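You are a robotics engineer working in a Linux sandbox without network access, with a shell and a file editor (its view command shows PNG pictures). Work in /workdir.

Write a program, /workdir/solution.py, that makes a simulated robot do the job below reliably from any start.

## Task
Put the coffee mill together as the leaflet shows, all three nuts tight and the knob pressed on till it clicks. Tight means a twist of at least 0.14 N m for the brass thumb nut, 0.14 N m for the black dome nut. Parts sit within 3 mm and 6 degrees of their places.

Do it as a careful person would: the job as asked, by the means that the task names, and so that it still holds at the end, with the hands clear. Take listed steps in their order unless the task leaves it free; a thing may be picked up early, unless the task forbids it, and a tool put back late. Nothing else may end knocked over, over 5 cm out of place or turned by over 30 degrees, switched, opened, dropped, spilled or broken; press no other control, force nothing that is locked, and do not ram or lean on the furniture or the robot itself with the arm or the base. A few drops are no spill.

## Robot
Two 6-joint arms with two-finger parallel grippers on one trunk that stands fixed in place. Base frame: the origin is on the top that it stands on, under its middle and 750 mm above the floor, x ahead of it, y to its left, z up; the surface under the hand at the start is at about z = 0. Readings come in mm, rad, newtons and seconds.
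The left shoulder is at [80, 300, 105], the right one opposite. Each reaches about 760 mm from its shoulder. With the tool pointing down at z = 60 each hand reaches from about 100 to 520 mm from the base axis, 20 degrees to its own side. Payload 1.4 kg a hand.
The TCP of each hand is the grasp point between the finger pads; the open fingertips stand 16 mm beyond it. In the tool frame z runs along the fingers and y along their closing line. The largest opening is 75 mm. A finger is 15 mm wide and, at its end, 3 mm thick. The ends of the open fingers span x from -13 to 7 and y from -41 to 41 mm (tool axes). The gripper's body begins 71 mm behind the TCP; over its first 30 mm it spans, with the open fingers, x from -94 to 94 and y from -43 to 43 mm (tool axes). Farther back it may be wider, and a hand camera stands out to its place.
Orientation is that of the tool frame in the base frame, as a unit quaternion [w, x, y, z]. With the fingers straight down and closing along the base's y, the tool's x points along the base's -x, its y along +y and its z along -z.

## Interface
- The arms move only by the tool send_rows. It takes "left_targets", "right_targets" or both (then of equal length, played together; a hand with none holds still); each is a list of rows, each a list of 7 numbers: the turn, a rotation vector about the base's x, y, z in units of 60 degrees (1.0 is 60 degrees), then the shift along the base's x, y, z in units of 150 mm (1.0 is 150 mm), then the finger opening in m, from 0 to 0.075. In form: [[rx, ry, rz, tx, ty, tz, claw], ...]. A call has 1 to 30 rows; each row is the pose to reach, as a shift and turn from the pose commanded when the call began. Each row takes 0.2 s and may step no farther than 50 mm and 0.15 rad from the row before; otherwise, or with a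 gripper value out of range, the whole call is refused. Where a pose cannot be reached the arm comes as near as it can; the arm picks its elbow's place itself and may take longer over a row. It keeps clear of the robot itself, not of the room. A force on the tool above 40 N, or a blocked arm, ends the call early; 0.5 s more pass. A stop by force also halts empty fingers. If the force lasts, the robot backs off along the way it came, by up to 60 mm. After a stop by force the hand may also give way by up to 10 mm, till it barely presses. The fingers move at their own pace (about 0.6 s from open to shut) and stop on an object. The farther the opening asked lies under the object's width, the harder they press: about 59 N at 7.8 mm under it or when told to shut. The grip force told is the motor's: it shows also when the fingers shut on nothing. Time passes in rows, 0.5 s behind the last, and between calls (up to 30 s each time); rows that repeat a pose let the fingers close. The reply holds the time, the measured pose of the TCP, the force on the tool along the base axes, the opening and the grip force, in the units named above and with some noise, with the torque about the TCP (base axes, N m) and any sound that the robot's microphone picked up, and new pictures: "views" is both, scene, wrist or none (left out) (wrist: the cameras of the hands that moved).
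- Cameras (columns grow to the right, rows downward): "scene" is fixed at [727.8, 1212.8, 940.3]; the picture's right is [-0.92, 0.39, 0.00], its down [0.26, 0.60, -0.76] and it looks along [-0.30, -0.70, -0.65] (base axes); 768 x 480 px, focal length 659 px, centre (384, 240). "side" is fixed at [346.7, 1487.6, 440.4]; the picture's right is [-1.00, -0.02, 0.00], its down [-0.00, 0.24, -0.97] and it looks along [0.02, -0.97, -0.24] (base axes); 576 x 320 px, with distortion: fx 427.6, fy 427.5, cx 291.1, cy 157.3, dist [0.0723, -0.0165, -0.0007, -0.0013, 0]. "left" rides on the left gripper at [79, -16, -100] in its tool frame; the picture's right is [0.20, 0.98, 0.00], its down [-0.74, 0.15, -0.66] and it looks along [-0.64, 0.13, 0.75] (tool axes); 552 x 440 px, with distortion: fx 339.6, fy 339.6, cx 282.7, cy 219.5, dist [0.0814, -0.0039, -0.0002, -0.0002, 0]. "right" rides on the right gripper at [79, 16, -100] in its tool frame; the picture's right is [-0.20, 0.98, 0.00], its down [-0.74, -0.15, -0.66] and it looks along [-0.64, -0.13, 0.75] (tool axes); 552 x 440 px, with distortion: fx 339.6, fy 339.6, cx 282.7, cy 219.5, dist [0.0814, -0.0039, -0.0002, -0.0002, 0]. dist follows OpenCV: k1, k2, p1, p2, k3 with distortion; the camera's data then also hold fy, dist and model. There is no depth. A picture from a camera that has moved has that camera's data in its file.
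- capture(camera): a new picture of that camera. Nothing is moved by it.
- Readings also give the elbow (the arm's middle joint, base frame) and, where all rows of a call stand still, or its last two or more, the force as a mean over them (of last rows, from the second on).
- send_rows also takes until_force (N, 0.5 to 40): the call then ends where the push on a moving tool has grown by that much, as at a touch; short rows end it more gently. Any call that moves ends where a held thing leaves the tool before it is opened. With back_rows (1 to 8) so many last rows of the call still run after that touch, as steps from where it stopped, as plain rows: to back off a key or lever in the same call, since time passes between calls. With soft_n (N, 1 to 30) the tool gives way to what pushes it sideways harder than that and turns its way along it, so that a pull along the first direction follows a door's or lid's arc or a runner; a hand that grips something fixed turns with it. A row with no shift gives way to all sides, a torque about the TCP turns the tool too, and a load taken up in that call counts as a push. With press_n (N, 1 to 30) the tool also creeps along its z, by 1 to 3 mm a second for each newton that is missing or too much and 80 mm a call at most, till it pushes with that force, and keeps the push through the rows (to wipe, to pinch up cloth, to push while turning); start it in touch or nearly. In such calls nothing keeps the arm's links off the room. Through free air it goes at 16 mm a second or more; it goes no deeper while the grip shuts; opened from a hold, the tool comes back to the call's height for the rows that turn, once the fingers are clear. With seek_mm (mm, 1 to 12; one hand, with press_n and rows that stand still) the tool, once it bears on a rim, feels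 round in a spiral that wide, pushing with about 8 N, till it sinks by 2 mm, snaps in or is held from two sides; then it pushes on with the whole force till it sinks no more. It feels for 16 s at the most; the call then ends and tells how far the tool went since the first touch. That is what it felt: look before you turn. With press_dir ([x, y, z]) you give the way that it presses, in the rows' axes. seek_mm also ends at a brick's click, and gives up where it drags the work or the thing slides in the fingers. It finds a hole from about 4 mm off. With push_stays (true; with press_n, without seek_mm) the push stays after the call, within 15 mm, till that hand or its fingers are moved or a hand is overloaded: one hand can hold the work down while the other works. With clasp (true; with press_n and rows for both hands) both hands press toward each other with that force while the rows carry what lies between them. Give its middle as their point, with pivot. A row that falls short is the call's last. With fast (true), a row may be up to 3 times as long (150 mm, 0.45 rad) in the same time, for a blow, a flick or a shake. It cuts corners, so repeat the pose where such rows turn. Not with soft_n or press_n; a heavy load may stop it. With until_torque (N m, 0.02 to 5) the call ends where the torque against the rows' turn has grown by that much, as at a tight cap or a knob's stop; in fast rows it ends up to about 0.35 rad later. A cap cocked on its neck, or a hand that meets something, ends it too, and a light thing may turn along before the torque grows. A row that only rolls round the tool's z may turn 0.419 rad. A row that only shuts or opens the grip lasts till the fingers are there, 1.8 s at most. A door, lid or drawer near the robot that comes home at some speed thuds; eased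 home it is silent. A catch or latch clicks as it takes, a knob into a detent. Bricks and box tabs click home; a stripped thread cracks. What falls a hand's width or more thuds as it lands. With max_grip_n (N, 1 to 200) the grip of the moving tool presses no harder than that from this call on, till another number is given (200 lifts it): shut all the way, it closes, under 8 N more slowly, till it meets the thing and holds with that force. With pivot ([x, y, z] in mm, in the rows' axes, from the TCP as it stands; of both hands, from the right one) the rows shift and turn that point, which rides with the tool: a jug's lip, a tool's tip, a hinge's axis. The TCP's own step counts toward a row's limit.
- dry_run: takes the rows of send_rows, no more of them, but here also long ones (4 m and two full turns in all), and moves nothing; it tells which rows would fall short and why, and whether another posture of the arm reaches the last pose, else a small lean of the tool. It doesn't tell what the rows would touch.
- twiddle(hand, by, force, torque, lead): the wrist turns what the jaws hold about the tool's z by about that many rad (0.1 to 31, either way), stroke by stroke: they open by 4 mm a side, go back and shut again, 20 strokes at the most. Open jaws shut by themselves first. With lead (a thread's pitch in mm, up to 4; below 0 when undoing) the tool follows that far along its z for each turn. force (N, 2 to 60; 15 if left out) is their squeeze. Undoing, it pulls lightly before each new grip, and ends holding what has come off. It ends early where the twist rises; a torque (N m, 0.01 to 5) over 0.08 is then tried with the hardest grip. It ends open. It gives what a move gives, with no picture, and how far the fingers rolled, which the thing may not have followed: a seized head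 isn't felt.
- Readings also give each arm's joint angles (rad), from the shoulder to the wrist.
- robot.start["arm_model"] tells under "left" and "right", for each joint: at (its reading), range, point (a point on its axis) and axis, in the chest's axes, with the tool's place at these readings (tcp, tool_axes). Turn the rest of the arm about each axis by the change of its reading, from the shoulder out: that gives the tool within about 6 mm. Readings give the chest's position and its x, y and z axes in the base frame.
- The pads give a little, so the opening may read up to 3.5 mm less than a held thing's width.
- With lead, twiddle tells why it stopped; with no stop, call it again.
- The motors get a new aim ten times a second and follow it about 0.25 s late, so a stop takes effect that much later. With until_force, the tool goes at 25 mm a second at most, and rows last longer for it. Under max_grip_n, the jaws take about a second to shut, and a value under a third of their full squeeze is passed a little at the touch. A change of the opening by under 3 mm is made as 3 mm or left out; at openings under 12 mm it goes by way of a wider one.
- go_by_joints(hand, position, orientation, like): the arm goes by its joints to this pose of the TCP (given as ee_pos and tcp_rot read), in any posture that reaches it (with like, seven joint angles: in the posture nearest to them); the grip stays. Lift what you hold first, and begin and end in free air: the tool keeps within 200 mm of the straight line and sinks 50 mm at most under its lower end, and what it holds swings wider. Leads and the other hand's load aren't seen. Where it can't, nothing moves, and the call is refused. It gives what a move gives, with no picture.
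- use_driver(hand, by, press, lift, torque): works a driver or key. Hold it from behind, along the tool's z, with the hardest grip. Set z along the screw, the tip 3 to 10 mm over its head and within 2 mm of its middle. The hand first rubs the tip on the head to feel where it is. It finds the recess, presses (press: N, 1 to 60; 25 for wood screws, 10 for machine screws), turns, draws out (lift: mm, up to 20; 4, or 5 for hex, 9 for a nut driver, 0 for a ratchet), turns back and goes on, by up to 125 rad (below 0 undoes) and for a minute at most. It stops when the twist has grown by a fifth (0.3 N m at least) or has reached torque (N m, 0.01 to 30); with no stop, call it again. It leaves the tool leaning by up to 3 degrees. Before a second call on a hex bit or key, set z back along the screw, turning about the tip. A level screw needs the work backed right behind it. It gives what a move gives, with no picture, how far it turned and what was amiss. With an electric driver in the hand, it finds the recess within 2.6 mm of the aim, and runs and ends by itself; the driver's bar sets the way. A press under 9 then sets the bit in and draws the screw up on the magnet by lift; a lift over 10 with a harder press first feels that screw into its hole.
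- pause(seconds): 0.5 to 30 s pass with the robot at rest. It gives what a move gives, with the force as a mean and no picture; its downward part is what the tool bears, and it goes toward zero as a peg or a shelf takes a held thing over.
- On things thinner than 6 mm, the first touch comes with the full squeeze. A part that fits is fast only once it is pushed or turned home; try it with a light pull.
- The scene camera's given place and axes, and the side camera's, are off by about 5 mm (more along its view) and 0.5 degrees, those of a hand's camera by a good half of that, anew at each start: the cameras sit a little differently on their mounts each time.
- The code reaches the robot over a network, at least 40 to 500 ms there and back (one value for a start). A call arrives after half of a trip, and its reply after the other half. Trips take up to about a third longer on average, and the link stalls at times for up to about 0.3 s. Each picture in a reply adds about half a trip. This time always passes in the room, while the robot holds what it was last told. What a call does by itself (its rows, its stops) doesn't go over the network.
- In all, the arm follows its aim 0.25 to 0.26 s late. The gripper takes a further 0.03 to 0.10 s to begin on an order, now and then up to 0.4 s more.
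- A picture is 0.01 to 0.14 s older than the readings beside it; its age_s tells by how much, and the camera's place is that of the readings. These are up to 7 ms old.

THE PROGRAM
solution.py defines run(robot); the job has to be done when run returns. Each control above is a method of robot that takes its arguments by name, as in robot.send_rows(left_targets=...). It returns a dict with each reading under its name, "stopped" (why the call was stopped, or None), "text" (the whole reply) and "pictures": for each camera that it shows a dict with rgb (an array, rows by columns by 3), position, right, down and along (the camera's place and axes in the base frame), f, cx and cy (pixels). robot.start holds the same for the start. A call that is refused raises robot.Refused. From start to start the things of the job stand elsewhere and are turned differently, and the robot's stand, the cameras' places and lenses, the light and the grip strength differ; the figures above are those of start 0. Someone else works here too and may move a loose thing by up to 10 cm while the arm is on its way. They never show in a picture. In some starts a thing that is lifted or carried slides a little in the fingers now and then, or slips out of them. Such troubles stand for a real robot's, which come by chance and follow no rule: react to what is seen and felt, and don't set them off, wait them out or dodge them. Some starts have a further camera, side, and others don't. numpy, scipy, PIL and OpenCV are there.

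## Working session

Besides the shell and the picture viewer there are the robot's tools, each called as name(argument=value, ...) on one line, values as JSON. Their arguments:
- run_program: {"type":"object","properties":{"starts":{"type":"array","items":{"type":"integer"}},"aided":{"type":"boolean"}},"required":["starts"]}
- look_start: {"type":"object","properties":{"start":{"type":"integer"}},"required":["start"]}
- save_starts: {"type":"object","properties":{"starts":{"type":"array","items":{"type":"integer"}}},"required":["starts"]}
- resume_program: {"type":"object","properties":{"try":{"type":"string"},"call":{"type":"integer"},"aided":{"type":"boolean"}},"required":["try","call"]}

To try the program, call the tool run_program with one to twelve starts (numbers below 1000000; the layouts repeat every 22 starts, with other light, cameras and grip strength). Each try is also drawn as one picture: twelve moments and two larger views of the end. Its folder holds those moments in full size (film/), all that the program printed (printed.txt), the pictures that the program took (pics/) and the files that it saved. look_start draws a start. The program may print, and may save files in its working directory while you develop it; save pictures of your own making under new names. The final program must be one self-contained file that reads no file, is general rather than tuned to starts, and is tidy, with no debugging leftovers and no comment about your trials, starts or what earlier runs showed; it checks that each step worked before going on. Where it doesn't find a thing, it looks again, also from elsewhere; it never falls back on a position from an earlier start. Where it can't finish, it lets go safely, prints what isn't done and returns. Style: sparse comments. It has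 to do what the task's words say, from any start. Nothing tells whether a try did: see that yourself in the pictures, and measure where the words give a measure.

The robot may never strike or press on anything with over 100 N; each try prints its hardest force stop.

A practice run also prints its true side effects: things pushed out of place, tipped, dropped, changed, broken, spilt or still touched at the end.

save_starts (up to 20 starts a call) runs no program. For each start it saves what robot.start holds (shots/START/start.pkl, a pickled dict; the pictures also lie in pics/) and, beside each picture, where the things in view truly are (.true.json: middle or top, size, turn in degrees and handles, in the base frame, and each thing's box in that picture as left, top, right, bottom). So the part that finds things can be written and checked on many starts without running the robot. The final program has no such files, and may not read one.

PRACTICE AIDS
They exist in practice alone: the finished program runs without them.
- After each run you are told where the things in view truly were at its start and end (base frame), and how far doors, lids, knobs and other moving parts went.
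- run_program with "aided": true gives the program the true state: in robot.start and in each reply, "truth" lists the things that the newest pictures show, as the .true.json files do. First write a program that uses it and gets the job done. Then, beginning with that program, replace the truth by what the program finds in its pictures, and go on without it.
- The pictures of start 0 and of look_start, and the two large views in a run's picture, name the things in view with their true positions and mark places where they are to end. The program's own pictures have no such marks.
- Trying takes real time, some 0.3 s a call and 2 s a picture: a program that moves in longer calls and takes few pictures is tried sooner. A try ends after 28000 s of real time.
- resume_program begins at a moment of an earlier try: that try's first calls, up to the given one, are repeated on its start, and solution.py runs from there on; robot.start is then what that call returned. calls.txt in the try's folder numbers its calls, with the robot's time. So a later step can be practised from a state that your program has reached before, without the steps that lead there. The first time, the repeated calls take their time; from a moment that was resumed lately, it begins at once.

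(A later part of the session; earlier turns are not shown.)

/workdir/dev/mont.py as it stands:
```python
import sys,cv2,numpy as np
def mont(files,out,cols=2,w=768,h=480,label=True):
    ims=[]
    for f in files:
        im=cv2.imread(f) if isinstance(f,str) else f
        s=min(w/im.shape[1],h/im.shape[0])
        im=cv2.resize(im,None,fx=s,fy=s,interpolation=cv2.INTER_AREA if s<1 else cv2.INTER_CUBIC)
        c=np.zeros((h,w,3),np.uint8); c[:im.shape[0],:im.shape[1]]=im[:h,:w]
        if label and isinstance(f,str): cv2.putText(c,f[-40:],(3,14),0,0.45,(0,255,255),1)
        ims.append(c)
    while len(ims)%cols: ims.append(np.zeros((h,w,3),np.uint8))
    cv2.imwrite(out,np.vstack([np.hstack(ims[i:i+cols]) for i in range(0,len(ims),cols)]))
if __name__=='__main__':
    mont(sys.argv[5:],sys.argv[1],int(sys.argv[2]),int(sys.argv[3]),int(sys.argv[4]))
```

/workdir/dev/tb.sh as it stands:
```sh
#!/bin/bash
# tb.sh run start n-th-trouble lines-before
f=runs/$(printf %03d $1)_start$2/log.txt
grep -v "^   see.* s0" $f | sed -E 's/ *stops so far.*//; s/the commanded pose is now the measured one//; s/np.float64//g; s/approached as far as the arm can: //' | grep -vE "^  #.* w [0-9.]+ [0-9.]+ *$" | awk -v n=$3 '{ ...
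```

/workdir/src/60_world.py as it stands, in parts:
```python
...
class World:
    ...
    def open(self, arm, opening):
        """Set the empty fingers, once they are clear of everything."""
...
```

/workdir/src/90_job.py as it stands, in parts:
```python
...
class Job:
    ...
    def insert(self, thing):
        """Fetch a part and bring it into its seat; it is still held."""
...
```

View /workdir/view/a.png

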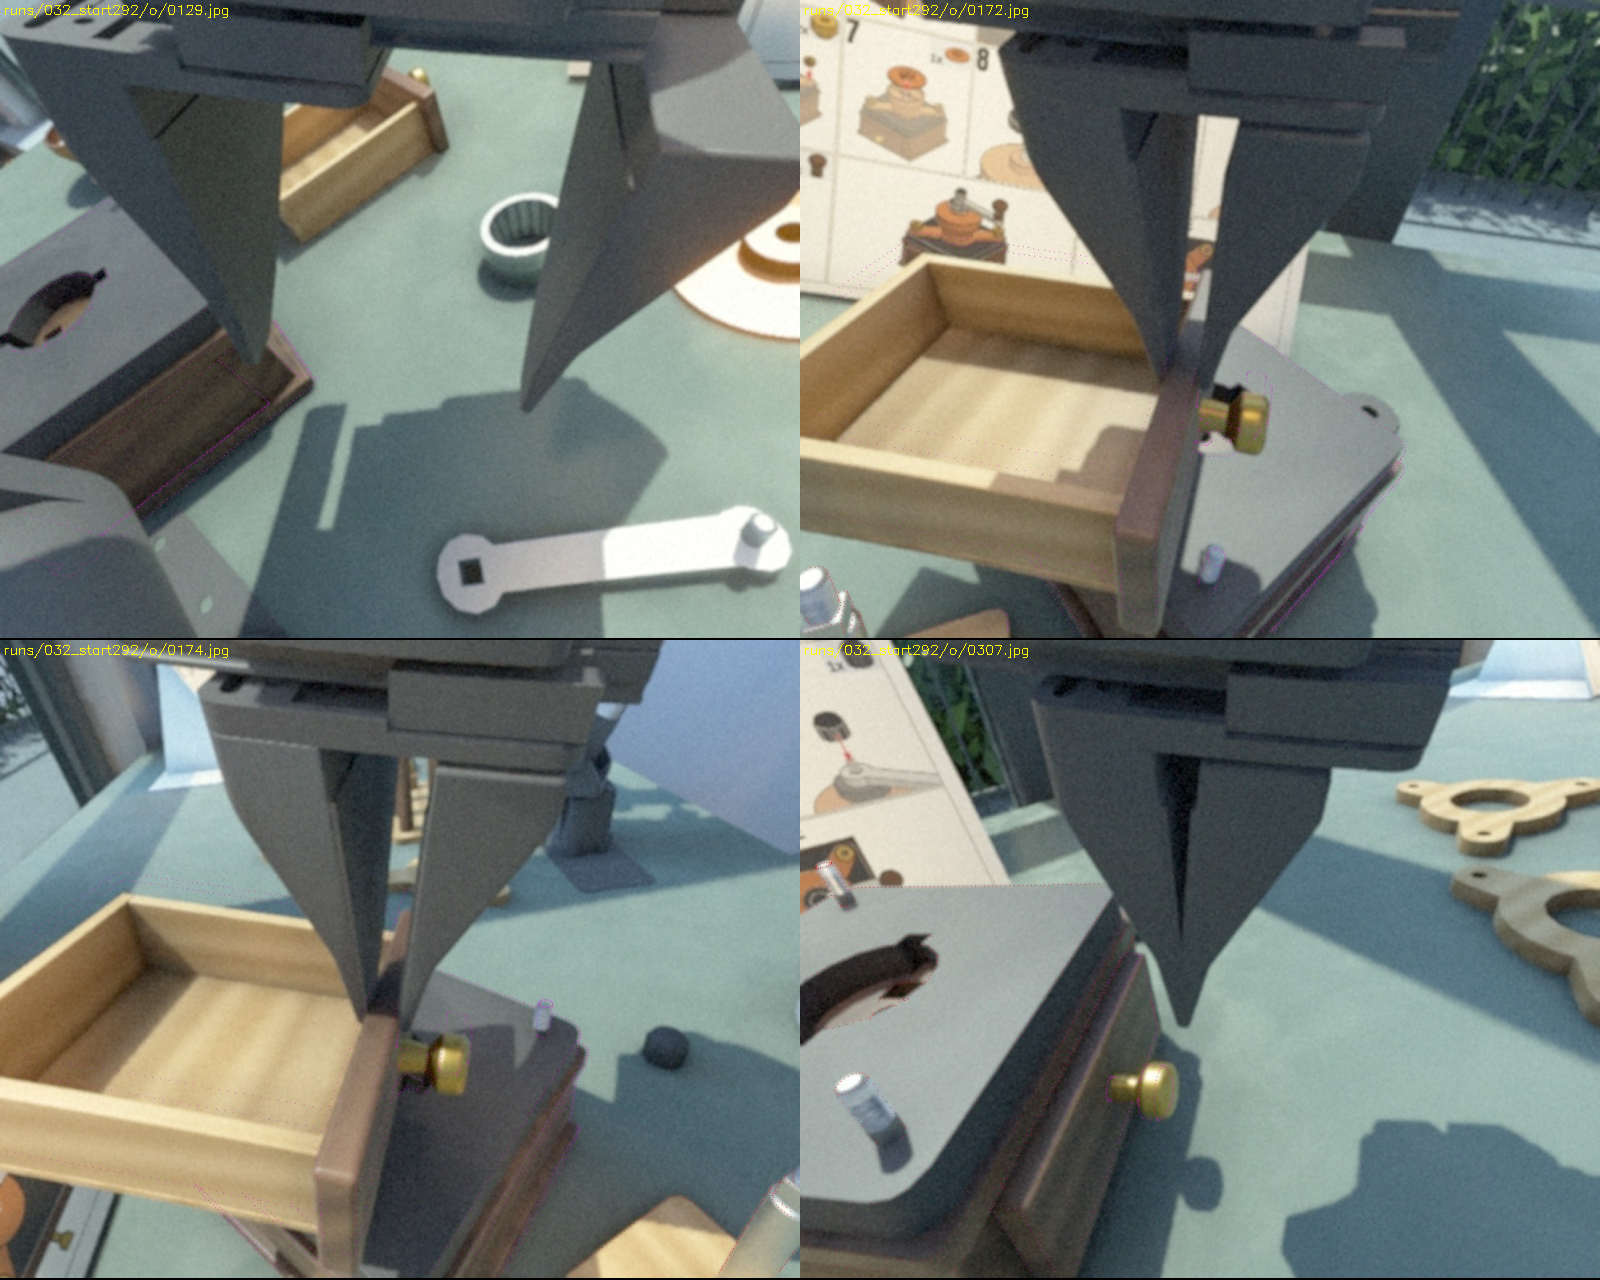

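```bash
cd /workdir; cat > dev/s1.py <<'E'
import re,glob,numpy as np,collections
kinds='body drawer ring spindle hopper nut lid wheel crank dome knob'.split()
print('start',*['%7s'%k for k in kinds])
for f in sorted(glob.glob('runs/03[12]_start*/log.txt')):
    S=collections.defaultdict(list);F=collections.defaultdict(int)
    for l in open(f):
        m=re.match(r'   see#(\d+) (\w+)( \d)? (s|FAILED )([\d.]+) p([\d.]+)',l)
        if m:
            S[m[2]].append(float(m[5]));F[m[2]]+=m[4]!='s'
    print(f[14:17],' ',*['%3d/%2d%%'%(100*np.median(S[k]),min(99,100*F[k]/len(S[k]))) if S[k] else '       ' for k in kinds])
E
python dev/s1.py; grep -h "MOVED" runs/03[12]_start*/log.txt | awk '{gsub(/[\[\]]/," "); print}' | python -c "
import sys,re
for l in sys.stdin:
    v=[float(x) for x in re.findall(r'-?\d+\.\d*',l.split('inn')[1])]
    if max(map(abs,v[:3]))>4 or max(map(abs,v[3:5]))>7: print(re.sub(' +',' ',l.strip()))" | head -40
```

```text
start    body  drawer    ring spindle  hopper     nut     lid   wheel   crank    dome    knob
266    74/ 0%  78/ 4%  79/ 0%  64/ 0%  16/69%  76/ 0%  77/ 0%  74/ 0%  57/ 0%  75/ 0%  78/ 0%
267    70/ 4%  67/ 8%  76/ 0%  51/23%  68/13%  66/ 1%  76/ 4%  50/12%  57/36%  74/ 0%  63/22%
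269    70/ 0%  73/ 0%  76/ 0%  52/24%  66/ 7%  66/ 1%  73/ 0%  52/ 7%  73/ 7%  65/ 0%  78/ 0%
270    71/ 5%  69/ 0%  74/ 0%  53/16%  67/ 0%  64/ 0%  76/ 0%  52/ 0%  80/ 0%  83/ 0%  70/ 0%
272    71/ 2%  61/35%  78/ 0%  49/35%  70/10%  70/ 0%  76/ 5%  45/21%  74/33%  72/11%  83/ 0%
273    75/ 1%  66/ 1%  78/ 0%  61/ 0%  72/ 0%  69/ 2%  79/ 0%  55/ 0%  71/ 0%  71/ 0%  83/ 0%
276    74/ 4%  71/ 9%  73/ 0%  52/16%  66/10%  66/ 0%  74/ 5%  49/ 0%  83/11%  79/ 0%  77/ 0%
278    75/ 0%  71/ 0%  77/ 6%  56/ 9%  71/ 0%  66/ 9%  80/ 2%  50/ 2%  80/16%  73/ 0%  80/ 0%
281    75/ 0%  70/ 0%  77/ 0%  55/19%  71/ 4%  67/ 0%  72/ 2%  48/12%  66/43%  75/ 0%  75/30%
283    73/ 2%  66/ 9%  79/ 0%  56/15%  71/10%  63/16%  74/ 5%  51/ 3%  77/20%  77/ 0%  73/ 0%
285    74/ 0%  68/11%  73/ 0%  61/ 3%  72/ 0%  69/ 0%  84/ 0%          64/ 0%  78/ 0%  54/99%
286    73/ 0%  66/ 4%  77/ 0%  52/36%  68/ 0%  64/ 2%  75/ 0%  54/ 0%  75/ 6%  79/ 0%  79/ 0%
287    73/ 1%  67/ 0%  74/ 6%  52/23%  67/ 0%  65/ 0%  75/ 0%  50/ 3%  77/ 0%  69/10%  79/ 0%
288    76/ 0%  73/ 0%  80/ 0%  55/ 6%  71/ 1%  67/ 0%  76/ 0%  46/ 1%  68/ 2%  74/ 0%  81/ 0%
289    68/ 4%  66/ 0%  70/ 0%  46/45%  64/15%  67/ 2%  72/ 1%  46/ 2%  52/46%  68/ 3%  78/ 0%
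290    65/ 0%  54/80%  74/ 0%  57/ 3%  61/ 3%  66/ 0%  86/ 0%          75/ 0%  84/33%  78/ 0%
292    53/64%  57/41%  64/ 0%  53/ 0%  64/ 0%  60/33%  81/ 0%  64/ 0%  63/ 0%  90/ 0%  71/ 0%
293    72/ 3%  70/ 0%  71/ 0%  51/21%  66/ 0%  64/ 0%  72/ 2%  48/ 3%  78/ 0%  74/ 5%  80/ 0%
295    68/ 3%  64/ 0%  73/ 0%  51/20%  69/ 0%  74/ 4%  79/ 1%  51/ 3%  82/ 4%  62/14%  73/ 1%
296    71/21%  71/10%  75/ 0%  62/23%  71/ 5%  70/ 0%  85/ 0%  52/ 0%  75/ 0%          77/ 0%
297    73/ 3%  68/ 0%  76/ 0%  49/34%  69/ 0%  67/ 2%  76/ 0%  48/ 5%  76/ 3%  74/ 0%  86/ 0%
303    75/ 3%  71/ 3%  73/ 0%  54/23%  66/ 0%  66/ 0%  73/ 0%  48/ 3%  77/ 0%  76/ 0%  76/ 0%
305    67/ 2%  69/ 3%  72/ 0%  50/31%  66/12%  65/ 1%  75/ 3%  50/ 3%  82/ 0%  67/46%  75/22%
307    80/ 0%  70/ 5%  80/ 0%  56/11%  72/ 2%  67/ 0%  81/ 0%  49/ 3%  81/17%  78/ 0%  82/ 0%
see#527 nut 2 s0.64 p0.60 inn -0.3 2. -9.3 1. 0. -0.1 MOVED
see#547 nut 2 s0.68 p0.95 inn -0.1 0.1 9.2 -1. -0.3 0.2 MOVED
see#555 dome s0.65 p1.00 inn -0.9 -0.6 6.7 2. -0.9 -2.4 MOVED
see#736 crank s0.82 p0.63 inn -0.6 -1.2 -2.1 1.8 -12.4 -19.5 MOVED
see#771 nut 1 s0.67 p0.21 inn 0.6 -0. -11.9 1.1 -0.7 0. MOVED
see#773 nut 1 s0.61 p0.41 inn 1. 0.9 10. -0.7 0.1 -0.1 MOVED
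see#623 crank s0.68 p0.67 inn 3. -0.8 5.3 0.9 -1.2 -11.9 MOVED
see#163 drawer s0.60 p0.47 inn 0.1 1.3 -3.6 7.5 -0.2 0.5 MOVED
see#461 nut 1 s0.54 p0.31 inn 1. -0.7 10.6 -0.9 -1.5 -0.1 MOVED
see#479 nut 1 s0.60 p0.26 inn -0.7 -0. -10.1 -0.9 1.9 -0.2 MOVED
see#155 drawer s0.81 p0.48 inn 1.1 8.5 -0.1 -0.1 0.6 0.2 MOVED
see#744 dome s0.66 p1.00 inn 0.7 -0.6 7.1 1.4 1. 6.8 MOVED
see#755 crank s0.75 p0.79 inn -0.3 0.5 1.3 -7.1 0.3 -1.7 MOVED
see#785 dome s0.67 p1.00 inn 0.4 -0. 6.1 -0. 1. -1.6 MOVED
see#846 nut 2 s0.76 p0.87 inn -4.6 2.1 0.4 1.7 -2.2 -2. MOVED
see#281 nut 2 s0.69 p1.00 inn -6.6 -18.2 4.2 -0.7 0.1 -4.5 MOVED
see#313 nut 2 s0.64 p1.00 inn -7. -15.2 3.2 -0.2 -0.6 4. MOVED
see#1215 dome s0.69 p0.82 inn 8.1 -14.9 0.9 -0.1 -0.1 -18.8 MOVED
see#1407 dome s0.77 p1.00 inn -14.4 1.3 0.5 0. 0.2 1.3 MOVED
see#3027 drawer s0.64 p0.13 inn 5.5 1.8 3.9 1.3 -1.1 -1.3 MOVED
see#601 knob s0.84 p0.99 inn 0.6 -1.1 4.2 -0.2 0. 0. MOVED
see#18 body s0.62 p0.70 inn -3.9 -7.2 -3.3 -2.1 -0.2 0.8 MOVED
see#100 drawer s0.70 p0.57 inn 0.5 -0.4 -5.7 -0.4 0.2 0.2 MOVED
see#496 hopper s0.70 p0.52 inn -7.3 -6. 1.7 0.8 0.7 2. MOVED
see#561 nut 1 s0.54 p1.00 inn 1.9 1.5 18.4 0. -1.3 -0.2 MOVED
see#565 body s0.71 p0.18 inn -4.2 1.1 -0.4 0. 0.2 -2. MOVED
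see#565 hopper s0.63 p0.18 inn 0.8 -0.4 5.5 1.4 -0.6 0.9 MOVED
see#630 nut 1 s0.58 p0.96 inn 0.1 -1. -10. -2.9 -1.4 2.8 MOVED
see#644 nut 1 s0.59 p0.27 inn 0.4 1.4 -4.5 -1.6 0.1 1.1 MOVED
see#571 lid s0.79 p0.88 inn -0.2 0.5 -5.6 0.6 -0. -1.3 MOVED
see#637 crank s0.90 p0.63 inn -1. -1.9 -1.7 -11.3 1. -0.1 MOVED
see#813 hopper s0.62 p0.55 inn -4. -6. 3.7 0.6 -0.3 0.3 MOVED
see#30 hopper s0.75 p0.88 inn 5.8 6. 3.1 -0.3 -0.1 -0.1 MOVED
see#326 hopper s0.76 p0.73 inn 1.9 -1. -4.3 -1. -1.9 0.6 MOVED
see#575 body s0.60 p0.34 inn -3.2 18. 12.1 2.6 1.5 1.3 MOVED
see#109 drawer s0.64 p0.46 inn -0.2 0.6 -3.6 7.5 -0.1 -0.2 MOVED
see#779 body s0.70 p0.27 inn 8.7 10. -0.4 0.2 -0.6 9.4 MOVED
see#788 hopper s0.73 p0.26 inn -3.8 4.4 -0.5 -2. 1.6 2.9 MOVED
see#987 hopper s0.67 p0.62 inn 9.8 -2.6 16.1 0.7 -2.4 0.4 MOVED
see#42 block s0.71 p0.42 inn -1.1 -2.6 6.7 0.1 -0.4 0.3 MOVED
```

```bash
cd /workdir; grep -n "== CK\|TROUBLE" runs/032_start289/log.txt | cut -c1-130 | tail -12; grep -n "force" runs/032_start289/log.txt | cut -c1-260; dev/tb.sh 32 289 1 24 150
```

```text
238:== CK nut 1 call 289 t 682.4 real 1427
306:== CK nut 2 call 369 t 885.5 real 1843
338:== CK lid call 405 t 944.9 real 1925
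382:== CK wheel call 438 t 988.6 real 2016
425:== CK crank call 469 t 1034.5 real 2145
580:!! TROUBLE Stuck('the dome does not go in') call 603 work advance advance fit_nut insert
729:!! TROUBLE Stuck('the dome is not in its place') call 772 work advance advance
913:!! TROUBLE Stuck('not found: dome') call 975 work advance advance find_lost
967:== CK dome call 1028 t 2594.7 real 7964
1050:== CK knob call 1107 t 2716.7 real 8165
1058:== CK end call 1125 t 2740.8 real 8214
1059:== CK end call 1125 t 2740.8 real 8214
683:  #700 send t1410 n28 r [354.3, 49.5, 252.7] F [-1.7, -3.6, -1.6] T [-0.05, -0.05, -0.03] w 0.0 0.0 stopped in row 20 (right hand): the force on the tool passed its limit at 64 N (the readings are from after the stop); the commanded pose is now the measure
764:  #810 send t1881 n22 l [533.6, 203.7, 132.0] F [2.7, -0.1, 1.6] T [-0.01, -0.06, -0.03] w 33.4 0.0 stopped in row 22 (left hand): the force on the tool passed its limit at 40 N (the readings are from after the stop); the commanded pose is now the measured
784:  #832 send t1957 n25 r [237.8, 144.8, 244.7] F [-0.9, -0.3, -0.2] T [0.1, -0.05, 0.0] w 0.0 0.1 stopped in row 23 (right hand): the force on the tool passed its limit at 40 N (the readings are from after the stop); the commanded pose is now the measured o
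   see#545 crank FAILED 0.48 p0.53 [-0.2 -0.8  0.3 -0.3 -0.4  0.2]
   see#547 spindle FAILED 0.31 p0.13 [ 0.1  0.1 -0.  -0.1  0.1 -9. ]
   see#547 crank FAILED 0.46 p0.48 [-0.8 -0.3  0.5 -0.2 -0.5 -0.1]
  sink 9.1 [ 0.6  0.  12.7 -0.7 -0.5 -0. ] F[ 0.5 -0.7  3.5]
  peck (13.6, False, array([ 0.2,  1.4, 12.6, -0.6, -0.2, -0. ]))
   see#558 spindle FAILED 0.30 p0.12 [-0.  -0.1  0.2  0.1 -0.1 -2.4]
   see#558 crank FAILED 0.46 p0.47 [-0.8 -0.5  0.4 -0.4 -0.3 -0.1]
  sink 9.1 [ 0.7 -0.2 12.7 -0.5 -0.2  0. ] F[0.1 0.6 2.8]
  peck (13.6, False, array([ 0.2, -1.1, 12.7, -0.4, -0.5, -0.1]))
   see#569 spindle FAILED 0.27 p0.12 [ 0.  -0.1  0.2  0.1  0.1 -6.8]
   see#569 crank FAILED 0.50 p0.48 [-0.3 -0.   0.5  0.1  0.1  0.1]
  sink 9.1 [ 0.  -0.  12.9 -0.6 -0.2  0.8] F[4.7 1.  5.2]
   see#571 crank FAILED 0.50 p0.43 [-0.7  0.1  0.3  0.1 -0.5  0. ]
  peck (13.6, False, array([-0.7,  1.2, 12.7, -0.6, -0.3,  1. ]))
   see#580 crank FAILED 0.41 p0.47 [-0.6 -1.   0.4  0.9 -0.4  0.2]
  sink 9.1 [ 0.3  0.3 12.6 -0.6 -0.5 -0.8] F[ 0.8 -0.6  2.7]
  peck (13.6, False, array([ 0.5,  1.9, 12.7, -0.7, -0.5, -1. ]))
   see#591 crank FAILED 0.46 p0.45 [-0.3  0.   0.4  0.3 -0.4  0.2]
  sink 9.1 [ 0.1  0.7 12.5 -0.6 -0.6 -0.2] F[0.4 0.7 2.6]
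   see#593 crank FAILED 0.47 p0.41 [-0.9 -1.   0.   0.4 -0.3 -0.1]
  peck (13.6, False, array([-1.6, -1.1, 12.7, -0.7, -0.5, -0. ]))
   see#602 crank FAILED 0.49 p0.46 [-0.2  0.2  0.6  0.1 -0.   0.1]
  sink 22.0 [-0.4  0.9 20.5  0.   0.  -0.2] F[-2.9 -2.  -3.6]
!! TROUBLE Stuck('the dome does not go in') call 603 work advance advance fit_nut insert
```

```bash
cd /workdir; grep -n "== CK\|TROUBLE" runs/032_start305/log.txt | cut -c1-130 | tail -9; sed -n '/== CK dome/,$p' runs/032_start305/log.txt | grep -v "see#.* \(body\|drawer\|hopper\|spindle\|lid\|wheel\|nut\|dome\|ring\|block\)" | grep -vE "^  #.* w [0-9.]+ [0-9.]+ *$" | cut -c1-190 | head -70
```

```text
414:== CK wheel call 465 t 1069.9 real 2190
466:== CK crank call 523 t 1163.5 real 2435
543:== CK dome call 624 t 1442.5 real 3576
665:!! TROUBLE Stuck('the knob is not in its place') call 714 work advance advance
720:!! TROUBLE Stuck('the knob slipped out of the fingers') call 765 work advance advance fit_knob press play <genexpr> send send
820:!! TROUBLE Stuck('the knob has missed its seat') call 849 work advance advance fit_knob press
934:!! TROUBLE Stuck('the knob is not in its place') call 928 work advance advance
984:!! TROUBLE Stuck('the knob is out of reach') call 973 work advance advance fit_knob insert fetch rearrange
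988:!! TROUBLE Stuck('the knob is out of reach') call 975 work advance advance fit_knob insert fetch rearrange
== CK dome call 624 t 1442.5 real 3576
  in_seat ('crank', array([0., 0., 0.]), -135.0851363004225)
   see#631 crank s0.87 p0.28 inn [2.3 0.5 0.9 1.9 0.3 0.2] 
   see#633 crank s0.87 p0.43 inn [-0.8 -0.   0.4  1.1  0.3  0.2] 
  stroke 187>145 at 145 f27 True tq 0.11 h-0.1 w20.6
  lose ('LOST', 'crank', array([348., 205., 157.]))
  in_seat ('crank', array([0., 0., 0.]), -176.23791632226371)
  swing_crank 0.010297103288745554
  to_seat none knob
  to_spot knob left w40 lean90 q[ 0.33  1.11  0.74  0.45  0.01 -0.28] to 507/23/146 tilt80
   see#645 knob s0.76 p0.99 inn [-0.   1.6  0.4  0.1 -0.   0. ] 
   see#647 knob s0.73 p1.00 inn [ 0.1  1.2 -0.5  1.1 -0.1 -0.2] 
   see#649 knob s0.74 p1.00 inn [-0.5  1.6 -0.2  0.9  0.1 -0.2] 
   see#655 knob s0.67 p0.85 inn [-0.2  1.1  0.5 -0.3  0.5 -1.4] 
   truth knob [686.0, 528.0, 58.0] 20.0 81 [34.0, 81.0] est-true [ 1.  -5.8 -0. ] yaw 100.5 tilt 80.9
  take (True, 'knob', 39.4, 'level -7.4/-6.0', 'call', 655, 't', 1504.3, None)
   see#657 knob s0.78 p0.87 inn [ 0.6 -3.5  0.3 -5.  -0.2 -2.1] 
   see#663 knob s0.74 p1.00 inn [ 0.1 -0.3  0.2  0.8 -0.3 -0.1] 
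   truth knob [510.0, 516.0, 13.0] 64.0 81 [-10.0, 36.0] est-true [ 0.7 -7.   0.1] yaw 145.9 tilt 80.4
  put ('knob', array([-0.2,  0.6, -1.2,  0.5,  0. , -0.1]), None)
  to_seat knob left w29 lean30 q[ 0.67  0.68  1.45  0.66 -0.83 -1.16]
   see#668 knob s0.75 p1.00 inn [ 0.  -0.7 -0.   1.6  0.2 -0.3] 
   see#670 knob s0.84 p1.00 inn [ 0.3 -0.3  1.2  1.5 -0.  -0.3] 
   see#672 knob s0.76 p1.00 inn [-0.4 -0.6  2.6 -1.4  0.   0.2] 
   see#678 knob s0.72 p0.73 inn [ 0.3  0.1  2.9 -0.4 -2.1 -0.8] 
   truth knob [508.0, 515.0, 56.0] 65.0 81 [33.0, 80.0] est-true [ 2.  -6.6  0.6] yaw 145.9 tilt 80.3
  take (True, 'knob', 27.2, 'level 21.5/22.0', 'call', 678, 't', 1536.3, None)
   see#680 knob s0.80 p0.74 inn [ 0.9 -0.6  0.5 -1.4 -1.2  1. ] 
   see#680 crank s0.83 p0.53 inn [-0.3  0.4  2.  -0.5 -2.1  0.6] 
   see#682 knob s0.84 p0.72 inn [ 0.4 -0.4  0.6 -1.  -0.6  0.2] 
   see#682 crank s0.83 p0.52 inn [ 0.  -0.5  1.5 -0.8 -1.7  0.2] 
  sink 11.3 [-0.9  0.1 12.6  0.2 -0.1  0.2] F[-0.8 -1.8  2.2]
  sink 6.0 [ 2.9  0.8 12.2  0.7 -1.2 -0.2] F[1.5 0.1 4.1]
  sink 1.0 [ 7.4  1.8 11.9  1.3 -2.7 -0.4] F[0.4 0.5 4.3]
  sink 24.0 [ 1.8 -0.3 25.1 -0.  -0.5 -0.1] F[-1.2 -0.1 -1.7]
   see#688 knob s0.81 p0.72 inn [ 0.2 -0.5  0.3 -1.3 -0.2  0.2] 
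   see#688 crank s0.83 p0.59 inn [ 0.6  0.1  1.   0.1 -1.   4.6] MOVED
   see#690 knob s0.83 p0.72 inn [ 0.  -0.2  0.6 -0.5  0.2  0.1] 
   see#690 crank s0.84 p0.51 inn [ 0.6  0.   1.5 -1.1 -0.9  0.3] 
  sink 11.3 [-0.2  0.8 10.8  0.  -0.   0.1] F[0.8 1.2 1.9]
  sink 6.0 [ 2.1  0.8 10.8  0.8 -0.9 -0.3] F[0.2 0.4 2.4]
  #703 send t1579 n3 l [303.7, 191.1, 200.9] F [-1.0, 0.1, 0.1] T [-0.1, -0.08, -0.05] w 26.2 47.7 stopped in row 3 (left hand): the force on the tool passed its limit at 40 N (the readings 
  press (False, array([12.5,  9.5,  6.6,  2.4, -3.4,  0.1]))
  #707 send t1584 n4 l [303.6, 191.2, 201.0] F [0.46, 0.06, 0.23] T [-0.02, 0.01, 0.01] w 48.2 0.1  heard: thud
   see#709 crank s0.89 p0.40 inn [ 0.2 -0.1  0.4 -0.8 -0.   4.6] MOVED
   see#709 knob FAILED 0.14 p0.99 [-2.6 -0.4 -0.7  0.7 -5.3 -0.8]
   see#710 crank s0.91 p0.33 inn [-0.3 -0.1  0.3 -0.4 -0.6  0.2] 
   see#710 knob FAILED 0.17 p0.99 [-3.1  0.2 -0.3  0.8 -5.3 -0.2]
   see#710 knob FAILED 0.30 p0.99 [ -5.2  10.6   1.1 -15.7 -12.4   5.2]
   see#712 crank s0.64 p0.57 inn [ 0.8  0.7 -0.1  8.6  0.2 -0.3] MOVED
   see#712 knob FAILED 0.19 p1.00 [-1.  -1.5 -0.6  0.1  0.8  0.6]
   see#712 knob FAILED 0.42 p1.00 [-2.9  6.1  8.1  9.5 -9.9 -6.6]
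   see#714 crank s0.71 p0.31 inn [-0.7  0.2 -0.1 -0.5  1.2 -1.4] 
   see#714 knob FAILED 0.25 p1.00 [-2.8  0.8 -1.   0.8  6.2 -0.3]
   see#714 knob FAILED 0.24 p1.00 [-4.5  1.   2.4  2.2  3.7 -7.5]
  lose ('LOST', 'knob', array([294., 191., 184.]))
   truth knob [323.0, 54.0, 13.0] -147.0 81 [-10.0, 36.0] est-true [-28.9 136.6 170.6] yaw -65.2 tilt 2.4
  seated (False, 'knob', array([209.15, 189.77, 156.19]), 'tilt 2.4', None)
!! TROUBLE Stuck('the knob is not in its place') call 714 work advance advance
   see#722 crank s0.77 p0.52 inn [-0.3  0.6  0.8 -0.2  0.7 -0.1] 
   see#722 easel s0.91 p0.28 inn [-4.5 -2.   1.9  0.2 -0.1  0. ] 
  note ('knob', 'worth 0.54', array([322.,  49.,  13.]), 'yaw 134 tilt 80', (array([-1., -5.,  0.]), -147.0, 81))
   see#725 crank s0.86 p0.27 inn [ 1.7 -0.3  0.7 -2.4  0.1  1. ] 
   see#727 crank s0.87 p0.35 inn [ 1.3 -0.4  1.2 -3.5  0.   1. ] MOVED
  stroke 187>177 at 177 f27 True tq 0.09 h0.5 w19.8
  lose ('LOST', 'crank', array([328., 216., 160.]))
  in_seat ('crank', array([0., 0., 0.]), -177.86279346916328)
  swing_crank 1.1296982394057276
  to_seat knob left w29 lean30 q[-0.71 -0.08  2.59 -0.23 -0.08 -0.1 ]
   see#741 knob s0.88 p0.69 inn [ 0.5  1.  -0.8  1.5  0.  -0.3] 
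```

```bash
cd /workdir; cat > dev/s2.py <<'E'
import re,glob,sys
kind=sys.argv[1]
for f in sorted(glob.glob('runs/%s_start*/log.txt'%sys.argv[2])):
    out=None
    for l in open(f):
        m=re.match(r"  take \(True, '(\w+)",l)
        if m or l.startswith(('!!','== CK')):
            if out and len(out)>1: print(f[14:17],' '.join(out)[:int(sys.argv[3])])
            out=[re.search(r'level (\S+)/',l)[1]] if m and m[1]==kind else None
        if out is None: continue
        v=[float(x) for x in re.findall(r'-?\d+\.\d*',l)]
        if l.startswith('  sink') and v[0]<19: out.append('s%.0f(%.1f,%.1f,%.1f)'%tuple(v[:4]))
        if l.startswith('  peck'): out.append('%s(%.1f,%.1f,%.1f)'%('P' if 'True' in l else 'p',*v[1:4]))
        if l.startswith('  press'): out.append('%s(%.1f,%.1f,%.1f)'%('SNAP' if 'True' in l else 'nosnap',*v[:3]))
E
python dev/s2.py nut 032 190 | grep -v ^290; echo; python dev/s2.py dome 032 230; echo;  python dev/s2.py knob '03[12]' 200
```

```text
287 6.6 s8(1.6,0.6,13.2) P(0.7,0.2,8.7) s2(0.8,0.5,6.7)
287 3.7 s8(0.0,2.5,11.9) P(0.3,0.1,8.7) s2(0.5,-0.2,6.1)
288 4.2 s8(0.8,0.3,8.7) s2(0.7,0.0,6.8)
288 4.8 s8(0.9,-0.5,7.6) s2(1.0,-0.2,6.6)
289 5.2 s8(1.0,-0.4,8.7) s2(0.8,-0.5,6.1)
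289 4.3 s8(1.1,-0.2,9.3) s2(0.7,-0.5,6.2)
293 4.6 s8(0.4,-0.0,9.5) s2(0.5,0.4,6.2)
293 4.3 s8(0.1,0.4,8.0) s2(0.4,0.3,5.8)
295 3.5 s8(-0.1,0.9,11.6) p(-0.3,-0.1,13.2) s8(0.1,0.7,12.7) p(-0.6,-1.2,12.8) s8(0.6,0.6,12.6) p(0.9,0.3,12.8) s8(1.9,1.7,12.8) p(2.3,-1.0,12.8) s8(1.4,1.7,12.5) p(-1.1,0.4,12.6) s8(0.8,1.4,12.
295 5.9 s8(0.9,-0.5,12.7) P(1.4,-1.1,8.3) s2(1.4,-0.7,6.7)
297 3.9 s8(0.8,0.3,8.6) s2(0.8,1.0,6.4)
297 3.5 s8(-0.2,0.6,7.5) s2(0.4,0.7,6.0)
303 5.0 s8(1.0,-0.1,12.2) P(0.7,-0.2,10.0) s2(0.2,0.4,6.9)
303 3.9 s8(-0.5,0.1,7.1) s2(-0.1,0.2,5.2)
305 3.7 s8(0.1,0.7,7.9) s2(0.4,0.8,6.4)
305 2.4 s8(1.1,0.6,11.8) P(1.3,-0.3,6.3) s2(1.3,-0.6,6.0)
307 5.0 s8(-0.3,-0.1,7.1) s2(-0.0,-0.2,6.9)
307 5.5 s8(-0.1,-0.9,7.1) s2(-0.2,0.3,7.2)

287 3.2 s9(0.5,-0.1,10.2) s3(0.2,-1.2,7.8)
288 7.8 s9(0.0,-4.3,13.3) p(0.8,-1.1,13.4) s9(0.9,-2.4,13.3) p(0.1,0.4,13.7) s9(0.4,-1.8,13.3) p(0.2,1.2,13.6) s9(-0.5,-0.9,13.5) p(-0.1,0.8,13.5) s9(-0.4,-0.4,13.3) p(0.6,-1.4,13.5) s9(0.3,-1.3,13.3) p(-0.4,0.6,13.6) s9(-0.6,-0.2,13.
288 5.3 s9(3.4,-3.4,13.1) p(1.9,-1.6,13.6) s9(4.5,-2.8,13.5) P(1.5,1.6,7.2) s3(3.6,0.1,6.5)
289 3.1 s9(0.2,-1.2,13.0) p(0.7,1.7,13.0) s9(0.9,0.3,12.6) p(0.1,-1.3,13.1) s9(1.8,-1.2,13.3) p(0.6,0.1,13.0) s9(0.4,-0.8,13.1) p(-1.4,-1.0,12.7) s9(-0.0,-0.5,12.9) p(-0.3,1.6,12.9) s9(0.6,0.0,12.7) p(0.2,1.4,12.6) s9(0.7,-0.2,12.7) p
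289 3.3 s9(1.1,-1.6,12.7) p(-0.3,0.1,13.1) s9(1.2,-0.3,13.0) p(0.5,0.9,13.1) s9(1.3,-0.5,13.2) p(-1.8,-0.4,12.9) s9(1.4,-1.1,12.6) p(2.3,0.2,13.0) s9(2.5,-0.1,12.8) P(1.4,-2.7,10.7) s3(1.7,-2.3,6.2)
293 2.4 s9(0.3,-2.2,7.1) s3(0.4,-1.9,6.3)
295 2.9 s9(-0.1,0.5,11.5) s3(-1.5,0.4,6.5)
297 3.5 s9(-0.2,-0.5,7.4) s3(-0.1,-0.5,6.4)
303 2.5 s9(0.6,-0.7,9.4) s3(0.2,0.2,6.4)
305 2.1 s9(-0.1,0.3,8.5) s3(-0.6,0.5,6.2)
307 2.1 s9(-0.3,0.8,7.6) s3(0.0,0.2,6.6)

267 21.6 s11(1.7,-1.0,18.3) p(-0.4,0.9,16.1) s11(-0.6,-0.7,16.3) p(-0.4,-1.4,16.4) s11(-0.8,-0.2,16.0) p(0.4,-0.5,16.0) s11(0.1,-1.0,16.0) p(-1.1,0.4,15.2) s11(-0.8,-0.1,15.1) p(-0.1,0.9,15.4) s11(0.3,-0.
269 22.0 s11(0.9,-1.7,12.9) s6(1.1,-0.2,5.7) SNAP(0.2,-0.4,0.9)
272 22.4 s11(1.2,-2.6,16.0) P(-0.2,-0.5,10.4) s6(-0.4,-0.3,6.3) SNAP(3.0,-0.4,-0.5)
276 21.0 s11(-0.2,0.1,9.8) s6(-0.1,-0.2,4.6) SNAP(-0.2,0.1,1.2)
278 21.2 s11(1.4,1.9,16.3) p(-0.5,-1.3,15.8) s11(1.5,0.6,17.4) p(-1.1,0.2,16.3) s11(-0.8,1.0,19.0) P(-0.7,-0.2,12.5) s6(-0.8,0.3,6.1) SNAP(0.3,0.9,3.7)
281 22.3 s11(1.9,-5.4,18.2) P(-0.9,3.9,11.6) s6(-0.1,4.7,6.1) nosnap(-17.5,51.1,-148.8)
281 21.1 s11(-0.1,-0.4,10.6) s6(-0.1,0.1,4.9) nosnap(-16.7,6.1,-75.1)
286 21.9 s11(-0.3,0.1,8.1) s6(-0.3,0.4,3.9) SNAP(0.3,0.9,0.2)
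287 21.0 s11(-0.2,-1.1,11.2) s6(-0.2,-0.5,6.2) SNAP(-1.4,-0.6,1.8)
288 19.5 s11(0.6,-0.1,9.1) s6(0.4,0.1,3.7) SNAP(2.0,-2.0,1.0)
289 21.7 s11(0.7,-0.3,11.5) s6(0.7,-0.3,5.7) SNAP(1.9,-1.3,1.9)
293 21.1 s11(-0.3,0.3,11.7) s6(0.2,-0.2,6.0) SNAP(-0.5,1.2,1.0)
295 22.1 s11(0.9,-0.4,17.4) p(-0.8,0.0,15.9) s11(1.6,0.4,14.8) p(1.6,0.7,16.1) s11(1.0,0.1,14.7) p(-0.9,-2.1,15.5) s11(0.7,0.4,14.2) p(-1.4,-0.7,15.5)
295 19.2 s11(0.3,0.4,16.1) p(-1.7,0.3,16.2) s11(0.4,0.7,15.1) p(-0.7,-1.4,15.5) s11(0.9,0.5,14.9) p(-1.5,-0.4,15.4) s11(0.3,0.4,14.6) p(-1.4,0.9,15.8) s11(-0.2,1.6,15.1)
295 22.4 s11(1.5,-1.4,18.0) P(-1.0,2.1,11.2) s6(-0.5,2.2,5.0)
295 24.5 s11(2.0,-0.5,17.3) p(-0.2,-1.1,16.0) s11(0.8,0.6,15.2) P(-0.3,0.4,11.5) s6(-0.3,1.2,5.9)
295 22.7 s11(1.9,-0.7,17.8) P(-1.1,1.6,11.0) s6(-0.6,2.1,5.0)
297 22.1 s11(-0.2,-0.3,11.2) s6(0.1,-0.2,5.6) SNAP(1.6,-2.7,2.1)
303 21.5 s11(0.6,-0.5,17.3) P(0.3,0.2,11.3) s6(0.6,-0.4,6.7) SNAP(-1.2,-0.7,0.7)
305 21.5 s11(-0.9,0.1,12.6) s6(2.9,0.8,12.2) s1(7.4,1.8,11.9) s11(-0.2,0.8,10.8) s6(2.1,0.8,10.8) nosnap(12.5,9.5,6.6)
305 23.1 s11(0.2,0.0,11.7) s6(2.6,0.4,11.5)
305 21.7 s11(1.3,0.8,12.1) s6(2.7,1.6,12.1) s1(6.7,2.9,11.6) s11(-0.5,0.2,13.0) s6(2.6,1.6,10.2)
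305 22.5 s11(0.2,0.9,13.3) s6(3.8,1.7,13.1) s1(5.9,2.1,12.6) s11(0.6,0.6,12.0) s6(3.4,1.3,11.6) nosnap(9.9,2.9,8.0)
307 21.4 s11(0.7,2.1,17.9) p(0.2,-0.5,15.6) s11(0.9,0.2,15.9) P(-1.4,0.2,13.5) s6(-0.9,0.8,7.5) SNAP(-1.9,1.1,0.5)
```

```bash
cd /workdir; ls runs/032_start305/o | awk -F. '$1>=680 && $1<=930' | tr '\n' ' '; python - <<'E'
import cv2,numpy as np,sys
sys.path.insert(0,'dev')
from mont import mont
mont(['runs/032_start305/o/%04d.jpg'%n for n in (682,690,709)]+['runs/032_start295/o/%04d.jpg'%1300 if 0 else 'runs/032_start305/o/0633.jpg'],'view/a.png',2,800,640)
E
```

```text
0680.jpg 0682.jpg 0688.jpg 0690.jpg 0709.jpg 0710.jpg 0712.jpg 0714.jpg 0718.jpg 0720.jpg 0722.jpg 0725.jpg 0727.jpg 0734.jpg 0736.jpg 0741.jpg 0743.jpg 0745.jpg 0749.jpg 0751.jpg 0753.jpg 0769.jpg 0771.jpg 0773.jpg 0778.jpg 0781.jpg 0783.jpg 0790.jpg 0795.jpg 0797.jpg 0799.jpg 0803.jpg 0805.jpg 0811.jpg 0816.jpg 0818.jpg 0820.jpg 0826.jpg 0828.jpg 0830.jpg 0836.jpg 0838.jpg 0853.jpg 0859.jpg 0863.jpg 0866.jpg 0868.jpg 0875.jpg 0877.jpg 0879.jpg 0884.jpg 0886.jpg 0888.jpg 0893.jpg 0895.jpg 0897.jpg 0904.jpg 0906.jpg 0923.jpg 0924.jpg 0926.jpg 0928.jpg 
```

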